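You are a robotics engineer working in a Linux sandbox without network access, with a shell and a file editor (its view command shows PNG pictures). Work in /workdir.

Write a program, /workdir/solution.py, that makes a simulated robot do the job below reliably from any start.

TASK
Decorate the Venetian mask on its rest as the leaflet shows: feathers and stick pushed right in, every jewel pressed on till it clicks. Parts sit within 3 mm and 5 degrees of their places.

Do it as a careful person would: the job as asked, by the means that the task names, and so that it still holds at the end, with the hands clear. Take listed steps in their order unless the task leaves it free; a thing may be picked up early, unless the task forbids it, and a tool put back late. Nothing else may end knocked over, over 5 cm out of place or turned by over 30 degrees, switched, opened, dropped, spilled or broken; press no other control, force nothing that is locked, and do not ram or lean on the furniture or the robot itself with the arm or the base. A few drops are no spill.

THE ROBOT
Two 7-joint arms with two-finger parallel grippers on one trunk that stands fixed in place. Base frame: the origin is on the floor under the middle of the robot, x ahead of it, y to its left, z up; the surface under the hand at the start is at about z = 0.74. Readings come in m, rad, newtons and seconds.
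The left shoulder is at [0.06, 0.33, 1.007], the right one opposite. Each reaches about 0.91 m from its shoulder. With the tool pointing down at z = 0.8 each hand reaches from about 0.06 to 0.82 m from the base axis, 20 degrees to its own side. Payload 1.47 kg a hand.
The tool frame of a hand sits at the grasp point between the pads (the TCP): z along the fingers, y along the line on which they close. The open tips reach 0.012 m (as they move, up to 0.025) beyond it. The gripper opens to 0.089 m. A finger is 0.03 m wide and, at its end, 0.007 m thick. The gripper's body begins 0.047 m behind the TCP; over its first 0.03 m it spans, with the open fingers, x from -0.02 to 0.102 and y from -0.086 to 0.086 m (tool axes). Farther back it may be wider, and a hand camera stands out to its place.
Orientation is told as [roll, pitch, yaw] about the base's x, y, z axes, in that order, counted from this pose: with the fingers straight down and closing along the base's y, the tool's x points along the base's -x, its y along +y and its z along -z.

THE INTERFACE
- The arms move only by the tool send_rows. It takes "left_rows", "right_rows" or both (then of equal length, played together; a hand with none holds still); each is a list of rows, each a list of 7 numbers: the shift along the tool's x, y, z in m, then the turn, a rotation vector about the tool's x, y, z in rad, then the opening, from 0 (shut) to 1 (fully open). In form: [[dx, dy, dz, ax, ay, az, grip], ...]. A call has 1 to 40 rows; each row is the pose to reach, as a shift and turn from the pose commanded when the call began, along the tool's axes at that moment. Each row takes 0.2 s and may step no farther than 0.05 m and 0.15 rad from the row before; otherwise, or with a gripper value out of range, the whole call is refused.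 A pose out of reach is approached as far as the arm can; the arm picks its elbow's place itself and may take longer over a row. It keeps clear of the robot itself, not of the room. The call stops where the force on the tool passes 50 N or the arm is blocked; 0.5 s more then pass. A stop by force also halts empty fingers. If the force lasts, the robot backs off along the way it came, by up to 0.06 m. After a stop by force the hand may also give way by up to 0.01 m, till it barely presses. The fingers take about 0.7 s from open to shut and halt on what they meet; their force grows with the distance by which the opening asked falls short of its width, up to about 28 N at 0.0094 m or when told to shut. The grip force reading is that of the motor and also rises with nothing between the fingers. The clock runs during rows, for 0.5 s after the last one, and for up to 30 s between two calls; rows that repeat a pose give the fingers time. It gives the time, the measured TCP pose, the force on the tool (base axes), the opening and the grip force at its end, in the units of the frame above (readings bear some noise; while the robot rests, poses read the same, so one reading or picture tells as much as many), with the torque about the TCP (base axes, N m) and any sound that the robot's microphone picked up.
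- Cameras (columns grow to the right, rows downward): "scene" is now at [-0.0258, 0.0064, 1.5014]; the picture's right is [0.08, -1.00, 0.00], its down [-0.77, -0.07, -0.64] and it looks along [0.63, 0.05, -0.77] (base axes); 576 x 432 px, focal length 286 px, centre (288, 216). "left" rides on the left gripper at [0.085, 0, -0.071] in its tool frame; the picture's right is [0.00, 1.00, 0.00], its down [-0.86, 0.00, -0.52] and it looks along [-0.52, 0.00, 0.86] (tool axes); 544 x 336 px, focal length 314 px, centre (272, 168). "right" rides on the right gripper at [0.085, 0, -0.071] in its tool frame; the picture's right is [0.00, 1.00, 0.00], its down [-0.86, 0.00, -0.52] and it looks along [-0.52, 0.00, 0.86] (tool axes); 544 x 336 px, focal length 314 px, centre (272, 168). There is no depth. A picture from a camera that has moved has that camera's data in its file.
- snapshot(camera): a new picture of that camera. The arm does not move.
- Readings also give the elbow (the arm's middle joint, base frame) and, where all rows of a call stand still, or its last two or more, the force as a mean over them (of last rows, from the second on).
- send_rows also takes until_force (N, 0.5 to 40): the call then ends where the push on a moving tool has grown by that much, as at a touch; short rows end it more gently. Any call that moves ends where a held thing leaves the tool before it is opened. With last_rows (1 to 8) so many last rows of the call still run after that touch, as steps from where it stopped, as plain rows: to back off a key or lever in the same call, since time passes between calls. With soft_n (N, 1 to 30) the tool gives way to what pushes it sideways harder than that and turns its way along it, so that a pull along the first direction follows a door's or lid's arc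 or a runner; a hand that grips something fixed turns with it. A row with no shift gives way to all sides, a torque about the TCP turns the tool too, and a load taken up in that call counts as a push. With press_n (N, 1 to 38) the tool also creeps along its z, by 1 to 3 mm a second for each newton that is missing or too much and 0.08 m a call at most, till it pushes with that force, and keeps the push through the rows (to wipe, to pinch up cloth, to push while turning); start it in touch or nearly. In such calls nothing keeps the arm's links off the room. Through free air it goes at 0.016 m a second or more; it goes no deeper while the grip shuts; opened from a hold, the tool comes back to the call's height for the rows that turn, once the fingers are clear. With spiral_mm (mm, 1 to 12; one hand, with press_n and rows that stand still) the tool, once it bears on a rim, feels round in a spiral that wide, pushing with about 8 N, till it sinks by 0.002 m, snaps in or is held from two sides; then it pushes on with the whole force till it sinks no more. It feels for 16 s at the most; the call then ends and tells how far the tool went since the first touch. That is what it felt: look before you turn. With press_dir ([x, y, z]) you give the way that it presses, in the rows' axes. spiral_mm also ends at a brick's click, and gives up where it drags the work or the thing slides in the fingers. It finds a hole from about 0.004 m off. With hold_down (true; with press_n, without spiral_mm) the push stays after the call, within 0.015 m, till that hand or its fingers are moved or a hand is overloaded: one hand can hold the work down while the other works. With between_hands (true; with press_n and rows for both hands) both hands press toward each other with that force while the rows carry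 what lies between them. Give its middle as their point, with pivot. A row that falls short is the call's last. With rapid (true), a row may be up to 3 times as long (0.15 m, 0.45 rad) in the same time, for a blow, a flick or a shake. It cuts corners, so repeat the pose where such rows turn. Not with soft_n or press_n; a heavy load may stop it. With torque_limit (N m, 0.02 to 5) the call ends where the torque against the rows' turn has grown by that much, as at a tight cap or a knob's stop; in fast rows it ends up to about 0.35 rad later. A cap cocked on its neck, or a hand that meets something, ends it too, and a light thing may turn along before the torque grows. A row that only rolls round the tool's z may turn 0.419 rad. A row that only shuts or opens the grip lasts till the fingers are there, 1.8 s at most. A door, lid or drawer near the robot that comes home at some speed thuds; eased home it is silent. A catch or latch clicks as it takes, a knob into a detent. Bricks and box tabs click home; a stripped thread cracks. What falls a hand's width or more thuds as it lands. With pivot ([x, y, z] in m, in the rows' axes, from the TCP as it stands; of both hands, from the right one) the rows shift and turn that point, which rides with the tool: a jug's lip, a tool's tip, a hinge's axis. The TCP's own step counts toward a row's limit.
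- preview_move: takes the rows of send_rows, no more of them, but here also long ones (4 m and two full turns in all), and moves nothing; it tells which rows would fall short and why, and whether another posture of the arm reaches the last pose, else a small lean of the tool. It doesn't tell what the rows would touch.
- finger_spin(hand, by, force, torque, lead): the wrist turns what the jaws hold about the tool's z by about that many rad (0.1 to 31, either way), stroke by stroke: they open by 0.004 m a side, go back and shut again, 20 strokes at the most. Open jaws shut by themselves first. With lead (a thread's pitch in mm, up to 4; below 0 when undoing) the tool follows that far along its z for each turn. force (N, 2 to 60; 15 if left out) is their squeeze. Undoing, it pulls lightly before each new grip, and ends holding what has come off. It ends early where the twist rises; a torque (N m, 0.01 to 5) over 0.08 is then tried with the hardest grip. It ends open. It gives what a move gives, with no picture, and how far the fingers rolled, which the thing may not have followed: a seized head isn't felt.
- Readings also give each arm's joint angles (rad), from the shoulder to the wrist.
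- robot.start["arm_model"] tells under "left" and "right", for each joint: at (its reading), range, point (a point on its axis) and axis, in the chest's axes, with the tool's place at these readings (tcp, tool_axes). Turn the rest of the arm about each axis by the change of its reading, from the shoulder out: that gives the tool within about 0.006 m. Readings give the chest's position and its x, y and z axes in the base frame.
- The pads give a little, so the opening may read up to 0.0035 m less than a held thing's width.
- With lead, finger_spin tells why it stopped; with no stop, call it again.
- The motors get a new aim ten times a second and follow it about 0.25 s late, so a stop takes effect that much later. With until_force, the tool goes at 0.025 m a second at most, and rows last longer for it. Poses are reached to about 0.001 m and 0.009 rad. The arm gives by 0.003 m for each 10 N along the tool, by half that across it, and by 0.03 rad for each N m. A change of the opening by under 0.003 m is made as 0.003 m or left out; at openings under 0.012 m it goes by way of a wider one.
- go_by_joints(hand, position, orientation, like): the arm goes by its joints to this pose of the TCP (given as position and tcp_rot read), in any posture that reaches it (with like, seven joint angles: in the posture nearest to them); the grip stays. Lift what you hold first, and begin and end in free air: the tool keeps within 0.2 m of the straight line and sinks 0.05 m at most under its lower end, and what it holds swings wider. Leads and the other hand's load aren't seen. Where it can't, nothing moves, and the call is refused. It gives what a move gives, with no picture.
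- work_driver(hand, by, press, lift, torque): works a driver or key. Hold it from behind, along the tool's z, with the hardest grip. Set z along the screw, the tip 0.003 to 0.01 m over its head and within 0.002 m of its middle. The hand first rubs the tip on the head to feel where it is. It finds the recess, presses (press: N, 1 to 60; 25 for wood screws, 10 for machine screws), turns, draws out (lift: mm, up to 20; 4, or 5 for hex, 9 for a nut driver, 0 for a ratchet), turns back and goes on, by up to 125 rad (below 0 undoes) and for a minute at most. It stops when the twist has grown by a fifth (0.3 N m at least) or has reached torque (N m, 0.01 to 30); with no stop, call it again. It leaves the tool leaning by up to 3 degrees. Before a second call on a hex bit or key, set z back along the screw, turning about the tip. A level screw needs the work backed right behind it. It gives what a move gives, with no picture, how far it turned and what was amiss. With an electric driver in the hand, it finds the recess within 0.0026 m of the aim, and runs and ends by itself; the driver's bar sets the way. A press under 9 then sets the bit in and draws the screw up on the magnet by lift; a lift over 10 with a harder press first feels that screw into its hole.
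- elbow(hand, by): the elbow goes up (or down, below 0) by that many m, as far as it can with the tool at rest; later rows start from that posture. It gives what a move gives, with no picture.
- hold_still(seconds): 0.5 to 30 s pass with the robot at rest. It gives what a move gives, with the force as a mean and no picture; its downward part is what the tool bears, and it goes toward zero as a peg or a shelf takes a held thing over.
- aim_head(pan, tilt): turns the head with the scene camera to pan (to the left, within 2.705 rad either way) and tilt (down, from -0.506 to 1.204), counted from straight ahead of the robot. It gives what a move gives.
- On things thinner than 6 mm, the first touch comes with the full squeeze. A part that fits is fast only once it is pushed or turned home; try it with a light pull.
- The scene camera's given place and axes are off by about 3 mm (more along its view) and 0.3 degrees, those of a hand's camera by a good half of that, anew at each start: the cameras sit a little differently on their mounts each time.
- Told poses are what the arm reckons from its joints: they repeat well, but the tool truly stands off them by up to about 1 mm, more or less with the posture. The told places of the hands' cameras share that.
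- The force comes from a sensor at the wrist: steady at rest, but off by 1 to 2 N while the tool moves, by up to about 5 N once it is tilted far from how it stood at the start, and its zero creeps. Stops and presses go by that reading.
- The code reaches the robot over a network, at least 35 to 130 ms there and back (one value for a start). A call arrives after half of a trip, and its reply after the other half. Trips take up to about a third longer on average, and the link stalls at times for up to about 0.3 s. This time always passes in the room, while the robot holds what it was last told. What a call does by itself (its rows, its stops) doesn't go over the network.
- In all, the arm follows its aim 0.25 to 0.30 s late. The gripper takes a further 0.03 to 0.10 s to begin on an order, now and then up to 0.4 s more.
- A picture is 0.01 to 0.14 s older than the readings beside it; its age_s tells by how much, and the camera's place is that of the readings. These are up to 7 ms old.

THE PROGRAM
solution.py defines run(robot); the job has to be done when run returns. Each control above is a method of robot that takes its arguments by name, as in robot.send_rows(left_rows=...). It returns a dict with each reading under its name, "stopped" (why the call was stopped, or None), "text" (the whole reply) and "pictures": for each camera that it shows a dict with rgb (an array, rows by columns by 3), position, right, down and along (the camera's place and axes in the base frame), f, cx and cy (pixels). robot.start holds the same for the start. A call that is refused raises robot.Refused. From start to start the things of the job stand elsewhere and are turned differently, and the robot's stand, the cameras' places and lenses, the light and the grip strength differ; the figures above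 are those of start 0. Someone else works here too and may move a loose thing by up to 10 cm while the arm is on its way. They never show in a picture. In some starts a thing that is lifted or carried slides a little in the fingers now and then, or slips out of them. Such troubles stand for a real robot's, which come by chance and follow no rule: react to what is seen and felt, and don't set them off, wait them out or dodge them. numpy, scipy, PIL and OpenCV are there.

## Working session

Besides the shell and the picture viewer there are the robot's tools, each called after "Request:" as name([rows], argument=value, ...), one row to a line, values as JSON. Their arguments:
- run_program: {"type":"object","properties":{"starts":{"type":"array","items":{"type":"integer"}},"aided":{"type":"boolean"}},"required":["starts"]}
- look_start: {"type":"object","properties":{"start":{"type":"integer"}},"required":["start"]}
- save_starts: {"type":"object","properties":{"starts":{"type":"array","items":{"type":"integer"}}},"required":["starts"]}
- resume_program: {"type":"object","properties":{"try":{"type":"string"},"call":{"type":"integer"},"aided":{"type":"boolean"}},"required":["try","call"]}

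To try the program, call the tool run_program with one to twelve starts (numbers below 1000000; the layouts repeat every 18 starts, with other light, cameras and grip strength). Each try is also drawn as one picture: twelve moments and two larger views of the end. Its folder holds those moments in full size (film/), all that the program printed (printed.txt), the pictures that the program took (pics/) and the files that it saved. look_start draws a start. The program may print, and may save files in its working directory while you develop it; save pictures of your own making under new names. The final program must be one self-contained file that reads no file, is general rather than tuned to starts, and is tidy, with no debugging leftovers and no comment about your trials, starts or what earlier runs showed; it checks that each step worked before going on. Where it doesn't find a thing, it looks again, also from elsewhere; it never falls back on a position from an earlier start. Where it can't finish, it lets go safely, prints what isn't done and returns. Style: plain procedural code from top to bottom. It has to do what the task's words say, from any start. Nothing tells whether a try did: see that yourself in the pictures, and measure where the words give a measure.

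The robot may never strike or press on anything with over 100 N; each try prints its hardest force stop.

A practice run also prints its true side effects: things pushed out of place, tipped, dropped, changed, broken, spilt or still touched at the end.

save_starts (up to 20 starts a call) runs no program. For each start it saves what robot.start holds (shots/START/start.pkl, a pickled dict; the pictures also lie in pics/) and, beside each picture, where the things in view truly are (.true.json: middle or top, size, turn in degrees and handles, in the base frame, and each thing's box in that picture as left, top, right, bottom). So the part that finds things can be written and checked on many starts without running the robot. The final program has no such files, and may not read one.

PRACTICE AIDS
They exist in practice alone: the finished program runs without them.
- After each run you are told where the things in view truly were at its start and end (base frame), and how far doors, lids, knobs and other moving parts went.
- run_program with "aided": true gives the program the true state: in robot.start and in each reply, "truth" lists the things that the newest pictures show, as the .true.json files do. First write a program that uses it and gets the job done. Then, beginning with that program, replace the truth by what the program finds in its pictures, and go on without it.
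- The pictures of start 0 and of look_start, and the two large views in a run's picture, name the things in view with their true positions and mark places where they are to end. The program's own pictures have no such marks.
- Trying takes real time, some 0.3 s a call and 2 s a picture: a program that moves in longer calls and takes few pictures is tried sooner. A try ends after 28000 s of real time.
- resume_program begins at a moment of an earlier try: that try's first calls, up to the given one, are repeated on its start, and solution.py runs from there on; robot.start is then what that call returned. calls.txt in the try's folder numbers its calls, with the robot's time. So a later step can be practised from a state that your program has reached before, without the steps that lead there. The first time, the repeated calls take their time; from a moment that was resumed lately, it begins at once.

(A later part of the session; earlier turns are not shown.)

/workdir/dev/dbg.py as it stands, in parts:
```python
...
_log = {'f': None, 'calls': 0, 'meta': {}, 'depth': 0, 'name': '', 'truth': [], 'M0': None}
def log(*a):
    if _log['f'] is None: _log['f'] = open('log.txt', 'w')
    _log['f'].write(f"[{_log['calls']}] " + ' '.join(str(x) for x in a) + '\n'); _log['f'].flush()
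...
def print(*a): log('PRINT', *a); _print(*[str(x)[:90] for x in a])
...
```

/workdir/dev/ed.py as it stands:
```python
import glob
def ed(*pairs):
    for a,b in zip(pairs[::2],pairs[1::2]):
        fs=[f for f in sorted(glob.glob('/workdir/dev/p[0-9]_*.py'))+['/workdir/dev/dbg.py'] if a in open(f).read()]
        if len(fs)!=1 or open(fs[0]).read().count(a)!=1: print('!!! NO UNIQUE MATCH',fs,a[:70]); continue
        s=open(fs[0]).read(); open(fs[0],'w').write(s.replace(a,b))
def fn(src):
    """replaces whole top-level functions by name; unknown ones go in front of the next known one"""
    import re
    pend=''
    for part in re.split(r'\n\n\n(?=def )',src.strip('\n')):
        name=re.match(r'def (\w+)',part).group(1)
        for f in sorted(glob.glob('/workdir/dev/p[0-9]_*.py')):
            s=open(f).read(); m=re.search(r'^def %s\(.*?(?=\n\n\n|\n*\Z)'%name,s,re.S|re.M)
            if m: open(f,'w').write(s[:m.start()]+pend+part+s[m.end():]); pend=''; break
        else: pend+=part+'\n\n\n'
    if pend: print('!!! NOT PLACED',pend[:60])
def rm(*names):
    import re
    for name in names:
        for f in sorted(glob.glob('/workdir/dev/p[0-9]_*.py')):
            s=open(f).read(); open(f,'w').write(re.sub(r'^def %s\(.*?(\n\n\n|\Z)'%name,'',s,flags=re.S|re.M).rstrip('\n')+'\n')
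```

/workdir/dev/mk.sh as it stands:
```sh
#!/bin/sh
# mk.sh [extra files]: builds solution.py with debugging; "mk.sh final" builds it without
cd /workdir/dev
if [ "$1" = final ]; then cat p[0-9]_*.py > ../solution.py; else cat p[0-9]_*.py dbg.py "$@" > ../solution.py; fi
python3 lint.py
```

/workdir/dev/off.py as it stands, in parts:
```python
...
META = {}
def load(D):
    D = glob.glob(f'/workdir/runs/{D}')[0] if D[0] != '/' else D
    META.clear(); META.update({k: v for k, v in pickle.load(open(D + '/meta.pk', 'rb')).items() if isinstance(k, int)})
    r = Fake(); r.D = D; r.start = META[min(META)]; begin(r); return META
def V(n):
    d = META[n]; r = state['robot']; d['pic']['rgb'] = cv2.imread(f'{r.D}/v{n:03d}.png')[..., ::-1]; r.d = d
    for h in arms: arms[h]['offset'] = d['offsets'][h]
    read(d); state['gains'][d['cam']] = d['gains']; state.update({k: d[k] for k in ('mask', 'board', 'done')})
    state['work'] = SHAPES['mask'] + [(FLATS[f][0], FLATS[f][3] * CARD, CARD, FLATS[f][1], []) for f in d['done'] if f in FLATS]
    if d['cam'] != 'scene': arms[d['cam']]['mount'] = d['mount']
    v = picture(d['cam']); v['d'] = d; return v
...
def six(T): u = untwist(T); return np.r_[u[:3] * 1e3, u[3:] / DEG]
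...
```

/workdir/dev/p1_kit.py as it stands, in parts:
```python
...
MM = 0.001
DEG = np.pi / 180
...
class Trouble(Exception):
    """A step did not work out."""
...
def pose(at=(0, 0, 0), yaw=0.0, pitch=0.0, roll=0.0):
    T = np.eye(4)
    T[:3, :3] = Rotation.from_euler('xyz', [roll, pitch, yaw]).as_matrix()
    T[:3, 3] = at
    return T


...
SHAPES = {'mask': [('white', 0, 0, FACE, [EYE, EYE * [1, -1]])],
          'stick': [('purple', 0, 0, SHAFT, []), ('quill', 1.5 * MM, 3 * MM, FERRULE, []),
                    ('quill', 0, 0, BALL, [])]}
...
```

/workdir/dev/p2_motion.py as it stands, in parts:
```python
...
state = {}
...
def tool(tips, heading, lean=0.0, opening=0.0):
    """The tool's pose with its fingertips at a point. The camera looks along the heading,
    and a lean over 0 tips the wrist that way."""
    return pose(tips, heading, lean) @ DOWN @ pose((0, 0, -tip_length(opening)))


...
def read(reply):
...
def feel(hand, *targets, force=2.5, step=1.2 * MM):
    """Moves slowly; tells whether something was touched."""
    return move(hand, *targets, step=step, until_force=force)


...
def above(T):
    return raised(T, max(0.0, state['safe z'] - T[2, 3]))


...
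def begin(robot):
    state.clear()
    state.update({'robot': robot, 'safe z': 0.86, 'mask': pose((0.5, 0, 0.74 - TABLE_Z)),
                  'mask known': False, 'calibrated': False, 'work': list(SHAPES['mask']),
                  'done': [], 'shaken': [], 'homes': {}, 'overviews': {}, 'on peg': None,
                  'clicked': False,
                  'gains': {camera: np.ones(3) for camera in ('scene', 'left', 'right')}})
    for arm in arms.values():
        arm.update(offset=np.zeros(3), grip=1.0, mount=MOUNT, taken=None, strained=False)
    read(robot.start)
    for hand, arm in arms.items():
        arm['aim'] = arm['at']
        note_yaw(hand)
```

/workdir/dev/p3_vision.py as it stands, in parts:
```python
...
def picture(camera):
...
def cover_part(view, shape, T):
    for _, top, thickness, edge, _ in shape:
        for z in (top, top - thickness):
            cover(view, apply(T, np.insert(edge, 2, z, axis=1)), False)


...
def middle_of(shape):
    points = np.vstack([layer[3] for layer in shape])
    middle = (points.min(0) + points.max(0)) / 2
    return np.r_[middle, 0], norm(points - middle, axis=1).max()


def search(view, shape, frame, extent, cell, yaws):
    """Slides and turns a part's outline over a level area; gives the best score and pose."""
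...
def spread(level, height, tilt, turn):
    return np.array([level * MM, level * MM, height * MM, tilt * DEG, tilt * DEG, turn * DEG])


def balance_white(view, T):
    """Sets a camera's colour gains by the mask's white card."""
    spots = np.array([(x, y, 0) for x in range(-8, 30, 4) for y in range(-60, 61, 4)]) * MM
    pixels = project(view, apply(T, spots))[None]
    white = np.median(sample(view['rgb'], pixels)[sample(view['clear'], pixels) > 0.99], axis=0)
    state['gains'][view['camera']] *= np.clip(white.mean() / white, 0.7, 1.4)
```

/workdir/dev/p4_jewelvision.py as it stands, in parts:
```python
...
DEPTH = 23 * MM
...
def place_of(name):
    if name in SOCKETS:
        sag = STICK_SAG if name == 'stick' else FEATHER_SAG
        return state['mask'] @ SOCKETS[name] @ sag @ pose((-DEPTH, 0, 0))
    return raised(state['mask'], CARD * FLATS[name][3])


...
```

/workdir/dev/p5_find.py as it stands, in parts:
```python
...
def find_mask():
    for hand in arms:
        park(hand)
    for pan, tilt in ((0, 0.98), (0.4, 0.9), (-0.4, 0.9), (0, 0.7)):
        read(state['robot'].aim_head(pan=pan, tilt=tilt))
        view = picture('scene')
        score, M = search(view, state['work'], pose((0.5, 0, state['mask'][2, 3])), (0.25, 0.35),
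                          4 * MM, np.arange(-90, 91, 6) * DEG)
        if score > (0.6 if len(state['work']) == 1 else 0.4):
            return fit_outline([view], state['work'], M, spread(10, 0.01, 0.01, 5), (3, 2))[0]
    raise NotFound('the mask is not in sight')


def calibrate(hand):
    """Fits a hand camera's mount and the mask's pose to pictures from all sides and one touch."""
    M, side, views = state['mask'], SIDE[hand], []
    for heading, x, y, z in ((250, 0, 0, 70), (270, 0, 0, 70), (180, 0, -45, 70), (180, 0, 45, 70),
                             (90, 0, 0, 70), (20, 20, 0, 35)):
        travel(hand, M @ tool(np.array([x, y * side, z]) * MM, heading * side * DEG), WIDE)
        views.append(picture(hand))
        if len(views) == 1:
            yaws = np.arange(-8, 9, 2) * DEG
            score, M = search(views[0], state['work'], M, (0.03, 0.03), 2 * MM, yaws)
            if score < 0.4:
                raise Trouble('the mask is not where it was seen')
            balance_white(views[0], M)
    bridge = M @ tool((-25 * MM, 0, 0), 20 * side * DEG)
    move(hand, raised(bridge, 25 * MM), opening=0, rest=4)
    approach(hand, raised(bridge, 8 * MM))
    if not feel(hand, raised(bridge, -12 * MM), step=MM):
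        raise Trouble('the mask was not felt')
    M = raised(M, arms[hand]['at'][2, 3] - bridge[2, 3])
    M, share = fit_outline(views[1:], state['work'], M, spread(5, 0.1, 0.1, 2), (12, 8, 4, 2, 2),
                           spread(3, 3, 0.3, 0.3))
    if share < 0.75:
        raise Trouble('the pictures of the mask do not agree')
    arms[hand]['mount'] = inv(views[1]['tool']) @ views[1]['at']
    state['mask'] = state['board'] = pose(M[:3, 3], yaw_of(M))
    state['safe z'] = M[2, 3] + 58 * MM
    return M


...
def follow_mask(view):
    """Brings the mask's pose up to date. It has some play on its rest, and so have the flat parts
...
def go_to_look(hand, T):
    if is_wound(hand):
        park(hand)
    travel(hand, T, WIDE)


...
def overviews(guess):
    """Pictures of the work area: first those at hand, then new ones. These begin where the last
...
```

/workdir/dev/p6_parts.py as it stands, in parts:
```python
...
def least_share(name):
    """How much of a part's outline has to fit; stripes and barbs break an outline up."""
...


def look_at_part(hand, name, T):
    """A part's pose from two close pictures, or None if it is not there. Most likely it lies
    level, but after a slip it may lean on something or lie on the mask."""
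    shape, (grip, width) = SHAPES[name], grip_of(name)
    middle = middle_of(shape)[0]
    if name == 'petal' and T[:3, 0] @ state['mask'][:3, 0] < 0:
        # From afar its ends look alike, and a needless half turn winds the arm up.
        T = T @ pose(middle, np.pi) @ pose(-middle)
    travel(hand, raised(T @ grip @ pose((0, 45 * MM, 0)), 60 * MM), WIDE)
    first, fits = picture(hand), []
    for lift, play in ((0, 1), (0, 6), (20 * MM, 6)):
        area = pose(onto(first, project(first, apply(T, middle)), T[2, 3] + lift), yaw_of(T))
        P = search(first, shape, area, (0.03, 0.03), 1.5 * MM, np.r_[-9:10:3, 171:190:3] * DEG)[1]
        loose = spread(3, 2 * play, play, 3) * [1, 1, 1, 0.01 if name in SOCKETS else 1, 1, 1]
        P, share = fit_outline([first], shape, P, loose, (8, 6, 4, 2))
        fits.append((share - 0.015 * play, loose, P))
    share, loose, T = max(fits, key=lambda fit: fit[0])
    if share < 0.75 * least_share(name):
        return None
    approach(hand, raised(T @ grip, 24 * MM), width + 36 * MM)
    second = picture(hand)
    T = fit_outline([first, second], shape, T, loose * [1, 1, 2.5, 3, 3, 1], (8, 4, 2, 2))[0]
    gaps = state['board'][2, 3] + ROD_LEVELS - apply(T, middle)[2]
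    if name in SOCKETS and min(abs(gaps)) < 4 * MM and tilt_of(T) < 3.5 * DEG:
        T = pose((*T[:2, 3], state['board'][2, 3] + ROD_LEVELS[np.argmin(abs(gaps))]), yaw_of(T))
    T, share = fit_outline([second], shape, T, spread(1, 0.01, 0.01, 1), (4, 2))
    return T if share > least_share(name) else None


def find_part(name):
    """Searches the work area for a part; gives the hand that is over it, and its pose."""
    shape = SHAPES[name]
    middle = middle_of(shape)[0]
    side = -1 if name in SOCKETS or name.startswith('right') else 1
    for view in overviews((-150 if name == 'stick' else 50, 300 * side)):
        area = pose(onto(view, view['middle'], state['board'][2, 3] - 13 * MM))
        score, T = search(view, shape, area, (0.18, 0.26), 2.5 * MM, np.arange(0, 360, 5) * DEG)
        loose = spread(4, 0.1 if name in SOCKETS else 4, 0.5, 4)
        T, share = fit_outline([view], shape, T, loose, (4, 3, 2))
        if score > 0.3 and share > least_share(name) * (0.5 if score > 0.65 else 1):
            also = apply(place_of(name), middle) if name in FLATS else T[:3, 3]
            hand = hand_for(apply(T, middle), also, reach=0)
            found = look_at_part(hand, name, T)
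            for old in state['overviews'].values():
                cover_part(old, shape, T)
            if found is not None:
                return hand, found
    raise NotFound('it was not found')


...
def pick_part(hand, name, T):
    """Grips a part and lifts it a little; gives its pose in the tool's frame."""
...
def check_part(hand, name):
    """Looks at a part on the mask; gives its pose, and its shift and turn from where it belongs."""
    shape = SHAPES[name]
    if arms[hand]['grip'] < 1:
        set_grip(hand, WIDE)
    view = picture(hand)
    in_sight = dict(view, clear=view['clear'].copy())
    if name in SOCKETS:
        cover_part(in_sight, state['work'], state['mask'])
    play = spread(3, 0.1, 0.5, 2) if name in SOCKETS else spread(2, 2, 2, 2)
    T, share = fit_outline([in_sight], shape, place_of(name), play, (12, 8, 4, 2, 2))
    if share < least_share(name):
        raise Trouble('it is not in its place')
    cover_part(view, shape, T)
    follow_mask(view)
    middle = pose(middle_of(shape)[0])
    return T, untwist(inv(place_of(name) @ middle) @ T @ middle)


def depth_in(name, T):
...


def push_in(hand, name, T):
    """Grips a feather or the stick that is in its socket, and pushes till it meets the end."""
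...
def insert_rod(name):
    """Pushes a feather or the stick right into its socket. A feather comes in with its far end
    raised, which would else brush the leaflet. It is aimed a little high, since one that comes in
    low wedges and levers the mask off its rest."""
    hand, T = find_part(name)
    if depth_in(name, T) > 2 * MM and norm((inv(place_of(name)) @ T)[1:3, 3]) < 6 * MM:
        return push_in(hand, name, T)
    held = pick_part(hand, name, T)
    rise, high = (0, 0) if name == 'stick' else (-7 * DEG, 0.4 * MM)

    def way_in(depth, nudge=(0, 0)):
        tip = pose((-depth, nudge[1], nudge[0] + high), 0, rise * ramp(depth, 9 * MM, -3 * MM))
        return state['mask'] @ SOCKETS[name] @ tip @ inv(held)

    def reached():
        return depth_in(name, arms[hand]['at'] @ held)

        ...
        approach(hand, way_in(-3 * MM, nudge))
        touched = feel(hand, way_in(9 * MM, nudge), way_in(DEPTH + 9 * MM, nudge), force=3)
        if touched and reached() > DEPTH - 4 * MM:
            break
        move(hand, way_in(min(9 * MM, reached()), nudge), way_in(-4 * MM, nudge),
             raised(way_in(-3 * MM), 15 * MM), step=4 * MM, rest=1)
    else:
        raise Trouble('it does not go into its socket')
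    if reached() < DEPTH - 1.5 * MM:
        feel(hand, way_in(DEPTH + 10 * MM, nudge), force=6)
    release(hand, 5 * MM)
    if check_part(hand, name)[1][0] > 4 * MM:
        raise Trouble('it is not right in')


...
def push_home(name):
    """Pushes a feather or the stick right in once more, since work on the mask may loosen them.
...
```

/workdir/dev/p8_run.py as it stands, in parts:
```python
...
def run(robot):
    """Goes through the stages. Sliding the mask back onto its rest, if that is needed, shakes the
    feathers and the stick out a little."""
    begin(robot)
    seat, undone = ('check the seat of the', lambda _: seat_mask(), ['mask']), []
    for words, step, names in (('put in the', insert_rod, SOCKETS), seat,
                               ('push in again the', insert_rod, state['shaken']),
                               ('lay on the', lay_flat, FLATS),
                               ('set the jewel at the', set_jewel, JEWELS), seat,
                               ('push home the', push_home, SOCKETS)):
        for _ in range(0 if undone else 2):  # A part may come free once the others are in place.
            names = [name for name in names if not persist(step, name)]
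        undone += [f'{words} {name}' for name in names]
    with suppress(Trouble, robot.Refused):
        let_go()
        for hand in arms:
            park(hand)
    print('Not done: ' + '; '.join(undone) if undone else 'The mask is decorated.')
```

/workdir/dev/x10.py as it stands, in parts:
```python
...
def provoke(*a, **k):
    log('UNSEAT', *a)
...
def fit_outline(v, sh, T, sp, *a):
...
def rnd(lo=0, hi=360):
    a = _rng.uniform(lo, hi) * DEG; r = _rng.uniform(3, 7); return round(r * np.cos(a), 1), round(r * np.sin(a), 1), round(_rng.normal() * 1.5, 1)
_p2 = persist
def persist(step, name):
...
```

```bash
cd /workdir/dev; cat > e22.py <<'E'
from ed import *
ed("""def balance_white(view, T):
    \"\"\"Sets a camera's colour gains by the mask's white card.\"\"\"
""","""def search_mask(view, frame, extent, cell, yaws):
    \"\"\"Searches for the mask with the picture as it is and tinted either way, since the camera may
    have a colour cast; gives the best score, pose and picture.\"\"\"
    views = [dict(view, rgb=view['rgb'] * np.float32([1 + t, 1, 1 - t])) for t in (0, 0.1, -0.1)]
    return max(((*search(v, state['work'], frame, extent, cell, yaws), v) for v in views),
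               key=lambda found: found[0])


def balance_white(view, T):
    \"\"\"Sets a camera's colour gains by the mask's white card.\"\"\"
""",
"""        view = picture('scene')
        score, M = search(view, state['work'], pose((0.5, 0, state['mask'][2, 3])), (0.25, 0.35),
                          4 * MM, np.arange(-90, 91, 6) * DEG)
""","""        score, M, view = search_mask(picture('scene'), pose((0.5, 0, state['mask'][2, 3])),
                                     (0.25, 0.35), 4 * MM, np.arange(-90, 91, 6) * DEG)
""",
"""            yaws = np.arange(-8, 9, 2) * DEG
            score, M = search(views[0], state['work'], M, (0.03, 0.03), 2 * MM, yaws)
""","""            score, M, _ = search_mask(views[0], M, (0.03, 0.03), 2 * MM, np.arange(-8, 9, 2) * DEG)
""")
E
python3 e22.py; cat > c90.py <<'E'
exec(open('off.py').read())
for run,ks in (('048_start342',(4,6)),('024_start85',(4,6)),('027_start118',(4,6,23)),('048_start346',(4,6)),('045_start318',(4,6))):
    load(run); M0=META[6]['mask']
    for k in ks:
        res=[]
        for t in (0,-.06,.1,.2,.25):
            v=V(k); v['rgb']=np.float32(np.clip(v['rgb']*[1+t,1,1-t],0,255)); state['work']=list(SHAPES['mask'])
            t0=time.time()
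            if v['camera']=='scene':
                s,M,vv=search_mask(v,pose((0.5,0,M0[2,3])),(0.25,0.35),4*MM,np.arange(-90,91,6)*DEG)
                M=fit_outline([vv], state['work'], M, spread(10, 0.01, 0.01, 5), (3, 2))[0]
            else: s,M,vv=search_mask(v,M0,(.03,.03),2*MM,np.arange(-8,9,2)*DEG)
            e=six(inv(M0)@M); res.append(f'{s:.2f} ({e[0]:.1f} {e[1]:.1f} {e[5]:.1f})')
        print(run,v['camera'],*res,round(time.time()-t0,1))
E
python3 c90.py
```

```text
048_start342 scene 0.89 (-0.0 0.0 0.0) 0.88 (-0.2 -0.0 0.1) 0.89 (-0.0 0.0 0.0) 0.57 (-0.5 -0.0 0.1) 0.10 (-2.3 0.6 0.2) 0.1
048_start342 left 0.73 (8.3 2.0 0.0) 0.71 (8.3 2.0 0.0) 0.73 (8.3 2.0 0.0) 0.73 (8.3 2.0 0.0) 0.73 (8.3 2.0 0.0) 0.0
024_start85 scene 0.88 (-0.2 0.0 0.0) 0.87 (-0.1 0.0 0.0) 0.88 (-0.2 0.0 0.0) 0.87 (-0.2 0.0 0.0) 0.87 (-0.2 0.0 0.0) 0.1
024_start85 left 0.76 (-1.7 0.0 0.0) 0.76 (-1.7 -2.0 0.0) 0.76 (-1.7 0.0 0.0) 0.76 (-1.7 0.0 0.0) 0.72 (-1.7 0.0 0.0) 0.0
027_start118 scene 0.86 (-0.0 0.0 -0.0) 0.86 (-0.0 0.0 0.0) 0.86 (-0.0 0.0 -0.0) 0.63 (-0.4 0.2 0.1) 0.20 (-2.0 1.5 0.2) 0.1
027_start118 left 0.74 (6.3 6.0 -0.0) 0.74 (6.3 6.0 -0.0) 0.74 (6.3 6.0 -0.0) 0.70 (6.3 6.0 -0.0) 0.23 (6.3 6.0 -0.0) 0.0
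027_start118 right 0.75 (8.3 6.0 -0.0) 0.74 (8.3 6.0 -0.0) 0.75 (8.3 6.0 -0.0) 0.75 (8.3 6.0 -0.0) 0.77 (8.3 6.0 -0.0) 0.0
048_start346 scene 0.88 (-0.0 -0.0 -0.0) 0.89 (-0.0 -0.0 -0.0) 0.88 (-0.0 -0.0 0.0) 0.50 (-0.2 0.0 0.1) 0.15 (-3.2 2.0 0.8) 0.1
048_start346 left 0.74 (2.3 6.0 0.0) 0.75 (2.3 6.0 0.0) 0.74 (2.3 6.0 0.0) 0.75 (2.3 8.0 0.0) 0.51 (2.3 6.0 0.0) 0.0Traceback (most recent call last):
  File "/workdir/dev/c90.py", line 3, in <module>
    load(run); M0=META[6]['mask']
    ~~~~^^^^^
  File "<string>", line 11, in load
FileNotFoundError: [Errno 2] No such file or directory: '/workdir/runs/045_start318/meta.pk'
```

```bash
cd /workdir/dev; cat > e23.py <<'E'
from ed import *
ed("""    views = [dict(view, rgb=view['rgb'] * np.float32([1 + t, 1, 1 - t])) for t in (0, 0.1, -0.1)]
""","""    views = [dict(view, rgb=view['rgb'] * np.float32([1 + tint, 1, 1 - tint]))
             for tint in (0, 0.1, -0.1, 0.2, -0.2)]
""",
"""'done': [], 'shaken': [], 'homes': {}, 'overviews': {}, 'on peg': None,
                  'clicked': False,
""","""'done': [], 'in socket': set(), 'shaken': [], 'homes': {}, 'overviews': {},
                  'on peg': None, 'clicked': False,
""",
"""    for view in overviews((-150 if name == 'stick' else 50, 300 * side)):
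""","""    for view in overviews((-150 if name == 'stick' else 50, 300 * side)):
        view = dict(view, clear=view['clear'].copy())
        for rod in state['in socket']:
            cover_part(view, SHAPES[rod], place_of(rod))
""",
"""    if share < least_share(name):
        raise Trouble('it is not in its place')
    cover_part(view, shape, T)
    follow_mask(view)
""","""    cover_part(view, shape, T)
    follow_mask(view)
    if share < least_share(name):
        state['in socket'].discard(name)
        raise Trouble('it is not in its place')
""",
"""    hand, T = find_part(name)
    if depth_in(name, T) > 2 * MM and norm((inv(place_of(name)) @ T)[1:3, 3]) < 6 * MM:
        return push_in(hand, name, T)
    held = pick_part(hand, name, T)
""","""    if name in state['in socket']:
        return push_home(name)
    hand, T = find_part(name)
    for P in (T, end_for_end(name, T)):  # With its tip in the socket, the stick's ends look alike.
        if depth_in(name, P) > 2 * MM and norm((inv(place_of(name)) @ P)[1:3, 3]) < 6 * MM:
            push_in(hand, name, P)
            state['in socket'].add(name)
            return push_home(name)
    held = pick_part(hand, name, T)
""",
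"""    if reached() < DEPTH - 1.5 * MM:
        feel(hand, way_in(DEPTH + 10 * MM, nudge), force=6)
""","""    state['in socket'].add(name)
    if reached() < DEPTH - 1.5 * MM:
        feel(hand, way_in(DEPTH + 10 * MM, nudge), force=6)
""",
"""        T = T @ pose(middle, np.pi) @ pose(-middle)
""","""        T = end_for_end(name, T)
""",
"""def look_at_part(hand, name, T):
""","""def end_for_end(name, T):
    middle = middle_of(SHAPES[name])[0]
    return T @ pose(middle, np.pi) @ pose(-middle)


def look_at_part(hand, name, T):
""",
"""('push in again the', insert_rod, state['shaken']),""","""('push in again the', push_home, state['shaken']),""")
E
python3 e23.py; ./mk.sh; awk 'length>100' p*.py; cat lint.py | head -30; grep -n "CHECK" ../runs/048_start3{47,58,46}/log.txt | cut -c1-120 | head -70
```

```text
1884 lines
import sys,builtins,symtable,ast
src=open('/workdir/solution.py').read(); g={}; exec(src,g); used=set()
def walk(t):
    for s in t.get_symbols():
        if s.is_global() and s.is_referenced():
            used.add(s.get_name())
            if t.get_name()!="top" and s.get_name() not in g and not hasattr(builtins,s.get_name()): print('undefined',s.get_name(),'in',t.get_name())
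    for c in t.get_children(): walk(c)
walk(symtable.symtable(src,'s','exec'))
u=[n for n in g if src.count(n)<2 and n not in('run','__builtins__','__doc__') and n[0]!='_']
if u: print('unused',u)
print(len(src.split('\n')),'lines')
../runs/048_start347/log.txt:110:[132]   CHECK purple feather (2.5 -0.6 0.0 -0.0 -1.1 -0.1)
../runs/048_start347/log.txt:139:[162]   CHECK orange feather (1.4 0.1 0.1 -0.0 -0.6 0.2)
../runs/048_start347/log.txt:162:[181]   CHECK teal feather (1.3 -1.3 0.0 -0.0 -0.4 -0.7)
../runs/048_start347/log.txt:186:[201]   CHECK stick (0.4 -0.5 0.0 0.0 -0.1 -0.2)
../runs/048_start347/log.txt:220:[226]   CHECK crown (0.2 -0.4 0.6 0.1 -0.3 -0.2)
../runs/048_start347/log.txt:242:[244]   CHECK left brow (0.2 0.0 -0.8 0.6 -0.6 0.4)
../runs/048_start347/log.txt:269:[263]   CHECK right brow (-0.0 0.5 0.4 -0.9 -0.1 -0.4)
../runs/048_start347/log.txt:330:[322]   CHECK left frill (0.1 0.2 0.2 0.2 0.4 0.8)
../runs/048_start347/log.txt:354:[343]   CHECK right frill (-0.4 0.5 0.3 -0.1 -0.1 -1.0)
../runs/048_start347/log.txt:417:[388]   CHECK petal (-0.4 0.3 0.6 -0.3 -0.5 0.1)
../runs/048_start347/log.txt:587:[715]   CHECK purple feather (3.7 -2.2 -0.0 0.0 0.7 -2.4)
../runs/048_start347/log.txt:594:[724]   CHECK purple feather (2.4 -0.0 -0.0 0.0 0.3 -0.6)
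../runs/048_start347/log.txt:602:[733]   CHECK purple feather (0.8 -0.0 0.0 0.0 0.1 -0.4)
../runs/048_start347/log.txt:608:[735]   CHECK orange feather (1.7 -0.2 0.0 -0.0 0.1 -0.3)
../runs/048_start347/log.txt:616:[744]   CHECK orange feather (0.9 0.1 0.0 0.0 -0.1 0.1)
../runs/048_start347/log.txt:622:[747]   CHECK teal feather (1.4 0.3 0.0 0.0 0.4 -0.4)
../runs/048_start347/log.txt:631:[756]   CHECK teal feather (0.5 -0.5 -0.0 -0.0 0.1 0.3)
../runs/048_start347/log.txt:637:[758]   CHECK stick (4.8 -1.5 -0.0 -0.0 -0.3 -1.3)
../runs/048_start347/log.txt:645:[767]   CHECK stick (0.8 0.0 0.0 -0.0 -0.1 -0.0)
../runs/048_start358/log.txt:110:[130]   CHECK purple feather (1.5 -0.5 0.0 0.0 -0.3 -0.3)
../runs/048_start358/log.txt:174:[191]   CHECK orange feather (1.5 -0.4 0.0 0.0 -0.3 -0.1)
../runs/048_start358/log.txt:198:[209]   CHECK teal feather (1.4 -0.3 0.0 0.0 -0.4 -0.2)
../runs/048_start358/log.txt:232:[233]   CHECK stick (0.7 -0.7 0.0 0.0 -0.0 -0.6)
../runs/048_start358/log.txt:372:[327]   CHECK crown (0.2 -0.3 0.3 0.1 -0.2 -0.3)
../runs/048_start358/log.txt:396:[345]   CHECK left brow (0.2 0.1 -0.7 0.7 -0.3 0.3)
../runs/048_start358/log.txt:430:[368]   CHECK right brow (-0.3 0.2 -0.3 -0.6 0.0 0.0)
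../runs/048_start358/log.txt:502:[438]   CHECK left frill (-0.5 -0.4 0.6 -0.1 0.3 0.6)
../runs/048_start358/log.txt:526:[459]   CHECK right frill (-0.6 0.6 0.7 0.0 0.3 -0.9)
../runs/048_start358/log.txt:553:[480]   CHECK petal (0.3 0.2 0.2 -0.2 0.3 0.1)
../runs/048_start358/log.txt:711:[781]   CHECK purple feather (3.1 -0.6 -0.0 0.0 0.2 -0.6)
../runs/048_start358/log.txt:718:[790]   CHECK purple feather (1.5 0.2 0.0 -0.0 -0.2 0.0)
../runs/048_start358/log.txt:725:[799]   CHECK purple feather (1.3 0.5 0.0 -0.0 -0.2 -0.3)
../runs/048_start358/log.txt:730:[803]   CHECK orange feather (2.7 -0.9 0.0 -0.0 0.0 -1.2)
../runs/048_start358/log.txt:738:[812]   CHECK orange feather (0.7 -0.5 0.0 -0.0 -0.1 -0.6)
../runs/048_start358/log.txt:744:[814]   CHECK teal feather (2.6 0.8 -0.0 -0.0 0.6 0.2)
../runs/048_start358/log.txt:752:[823]   CHECK teal feather (0.4 -0.1 0.0 -0.0 0.1 -0.2)
../runs/048_start358/log.txt:758:[825]   CHECK stick (4.6 0.9 -0.0 0.0 -0.2 0.7)
../runs/048_start358/log.txt:766:[834]   CHECK stick (0.5 -0.2 0.0 -0.0 -0.0 -0.3)
../runs/048_start346/log.txt:109:[131]   CHECK purple feather (1.3 -0.3 0.0 0.0 -0.5 0.2)
../runs/048_start346/log.txt:171:[196]   CHECK orange feather (1.6 -0.0 0.0 0.0 -0.5 0.1)
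../runs/048_start346/log.txt:193:[214]   CHECK teal feather (1.1 -0.5 0.0 0.0 -0.3 -0.3)
../runs/048_start346/log.txt:215:[232]   CHECK stick (-0.4 -0.6 0.0 0.0 -0.1 -0.3)
```

```bash
cd /workdir/runs; grep -H -E "^(purple feather|orange feather|teal feather|stick):" */printed.txt | sed 's#/printed.txt##' | awk -F: '{print $1": "$2":"$3}' | cut -c1-110 | uniq -c | grep -v -E "^ +[0-9]+ 04[678]_" | tail -50
```

```text
      1 022_start37: purple feather: it does not go into its socket
      2 022_start37: orange feather: it was not found
      2 022_start41: orange feather: it was not found
      5 022_start43: orange feather: it was not found
      1 022_start46: orange feather: it was not found
      2 022_start49: orange feather: it was not found
      1 023_start70: purple feather: it slipped out of the fingers
      1 025_start102: teal feather: it slipped out of the fingers
      1 030_start169: purple feather: the right arm fell short
      1 030_start169: purple feather: it slipped out of the fingers
      1 031_start175: stick: it slipped out of the fingers
      1 031_start175: purple feather: the mask is not where it was
      1 032_start169: purple feather: the right arm fell short
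      1 035_start214: stick: it slipped out of the fingers
      1 039_start227: stick: it slipped out of the fingers
      3 042_start293: orange feather: the left arm fell short
      4 042_start293: orange feather: the grip missed
      1 042_start293: orange feather: the left arm fell short
      1 045_start306: teal feather: the left arm fell short
      3 045_start318: stick: the mask is not where it was
      3 045_start318: stick: it does not go into its socket
      1 045_start318: stick: it slipped out of the fingers
      5 045_start318: stick: it does not go into its socket
      1 045_start320: teal feather: the left arm fell short
```

```bash
cd /workdir/runs; for r in 023_start70 025_start102 031_start175 039_start227; do echo == $r; grep -B4 -m1 -E "PRINT (purple|teal|stick).*slipped" $r/log.txt | cut -c1-190; done; cat 042_start293/printed.txt 045_start306/printed.txt 045_start320/printed.txt | cut -c1-150
```

```text
== 023_start70
[44]   fit purple feather 1 0.98 (128.7 -207.3 -12.0 -0.0 -0.0 -90.1)
[46]     mv r 2.5 (128.9 -243.4 12.9) F (0.1 -0.1 0.5) w 17.6 
[47]   take right (129.5 -242.7 13.2 -0.2 -15.1 -90.0) off (0.8 0.2 0.5) w 8.0 8.0 27.2
[49]     mv r  (129.4 -242.4 58.3) F (0.1 -0.2 0.2) w 0.0 stopped in row 3 (right hand): the held thing left the tool; the commanded pose is now the measured one
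[49] PRINT purple feather: it slipped out of the fingers
== 025_start102
[81]   fit teal feather 1 0.98 (21.0 -206.5 -12.0 0.0 -0.0 -90.0)
[83]     mv r 2.5 (20.4 -242.2 12.5) F (0.5 0.0 0.5) w 18.5 
[84]   take right (20.8 -242.2 12.7 -0.1 -15.0 -89.9) off (-0.2 -0.1 0.0) w 8.0 8.0 26.1
[86]     mv r  (20.7 -241.9 58.0) F (1.1 0.1 0.3) w 0.0 stopped in row 3 (right hand): the held thing left the tool; the commanded pose is now the measured one
[86] PRINT teal feather: it slipped out of the fingers
== 031_start175
[144]   fit stick 1 0.59 (-144.6 -234.5 -12.0 -0.0 -0.0 -90.0)
[146]     mv r 2.5 (-144.1 -284.4 7.0) F (-0.4 0.0 0.0) w 18.0 
[147]   take right (-144.6 -284.3 7.0 -0.1 0.3 -89.8) off (0.0 0.2 0.7) w 8.5 8.4 28.2
[150]     mv r  (-124.4 -212.7 57.5) F (-0.2 -0.1 0.0) w 0.0 stopped in row 5 (right hand): the held thing left the tool; the commanded pose is now the measured one
[150] PRINT stick: it slipped out of the fingers
== 039_start227
[100]   fit stick 1 0.55 (-144.2 -235.1 -12.0 -0.0 -0.0 -90.0)
[102]     mv r 2.5 (-144.2 -285.5 6.4) F (-0.1 0.0 0.2) w 18.0 
[103]   take right (-144.2 -285.4 6.4 -0.1 0.0 -89.8) off (-0.0 -0.2 0.1) w 8.5 8.4 27.8
[105]     mv r  (-144.3 -285.4 58.3) F (0.1 0.0 0.0) w 0.0 stopped in row 4 (right hand): the held thing left the tool; the commanded pose is now the measured one heard: thud
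[105] PRINT stick: it slipped out of the fingers
orange feather: the left arm fell short
orange feather: the left arm fell short
orange feather: the left arm fell short
orange feather: the grip missed
orange feather: the grip missed
orange feather: the grip missed
orange feather: the grip missed
orange feather: the left arm fell short
The mask is decorated.
teal feather: the left arm fell short
The mask is decorated.
crown: it slipped out of the fingers
crown: it slipped out of the fingers
crown: the grip missed
crown: it slipped out of the fingers
crown: it had to be laid straight first
right brow: it slipped out of the fingers
lower middle: it slipped out of the fingers
right outer brow: the jewel has been moved
left outer brow: its jewel was not found
teal feather: the left arm fell short
The mask is decorated.
```

```bash
cd /workdir/dev; python3 - <<'E'
s=open('x10.py').read()
s=s[:s.index('_p2 = persist')]
s+='''_p2, _cp = persist, check_part
def check_part(hand, name):
    if _log.get('spoil') == name:
        _log['spoil'] = None; provoke(*rnd()); go_to_look(hand, above(place_of(name) @ tool((75 * MM, 0, 0), 0, -10 * DEG)))
        raise Trouble('provoked')
    return _cp(hand, name)
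def persist(step, name):
    global _rng
    if step in (lay_flat, set_jewel): _log['over'] = 1
    if 'over' in _log: return True
    if 'mode' not in _log:
        _rng = np.random.default_rng(int(state['robot'].start['pictures']['scene']['rgb'].sum()))
        _log['mode'] = int(_rng.integers(3)); log('MODE', _log['mode'])
        _log['spoil'] = ['orange feather', 'teal feather', 'stick'][_log['mode']]
    ok = _p2(step, name)
    if step is insert_rod and name == 'stick' and 'again' not in _log:
        _log['again'] = 1; state['in socket'].discard('stick'); state['overviews'].clear(); log('AGAIN'); _p2(step, name)
    return ok
'''
open('x11.py','w').write(s)
E
./mk.sh x11.py
```

```text
1923 lines
```

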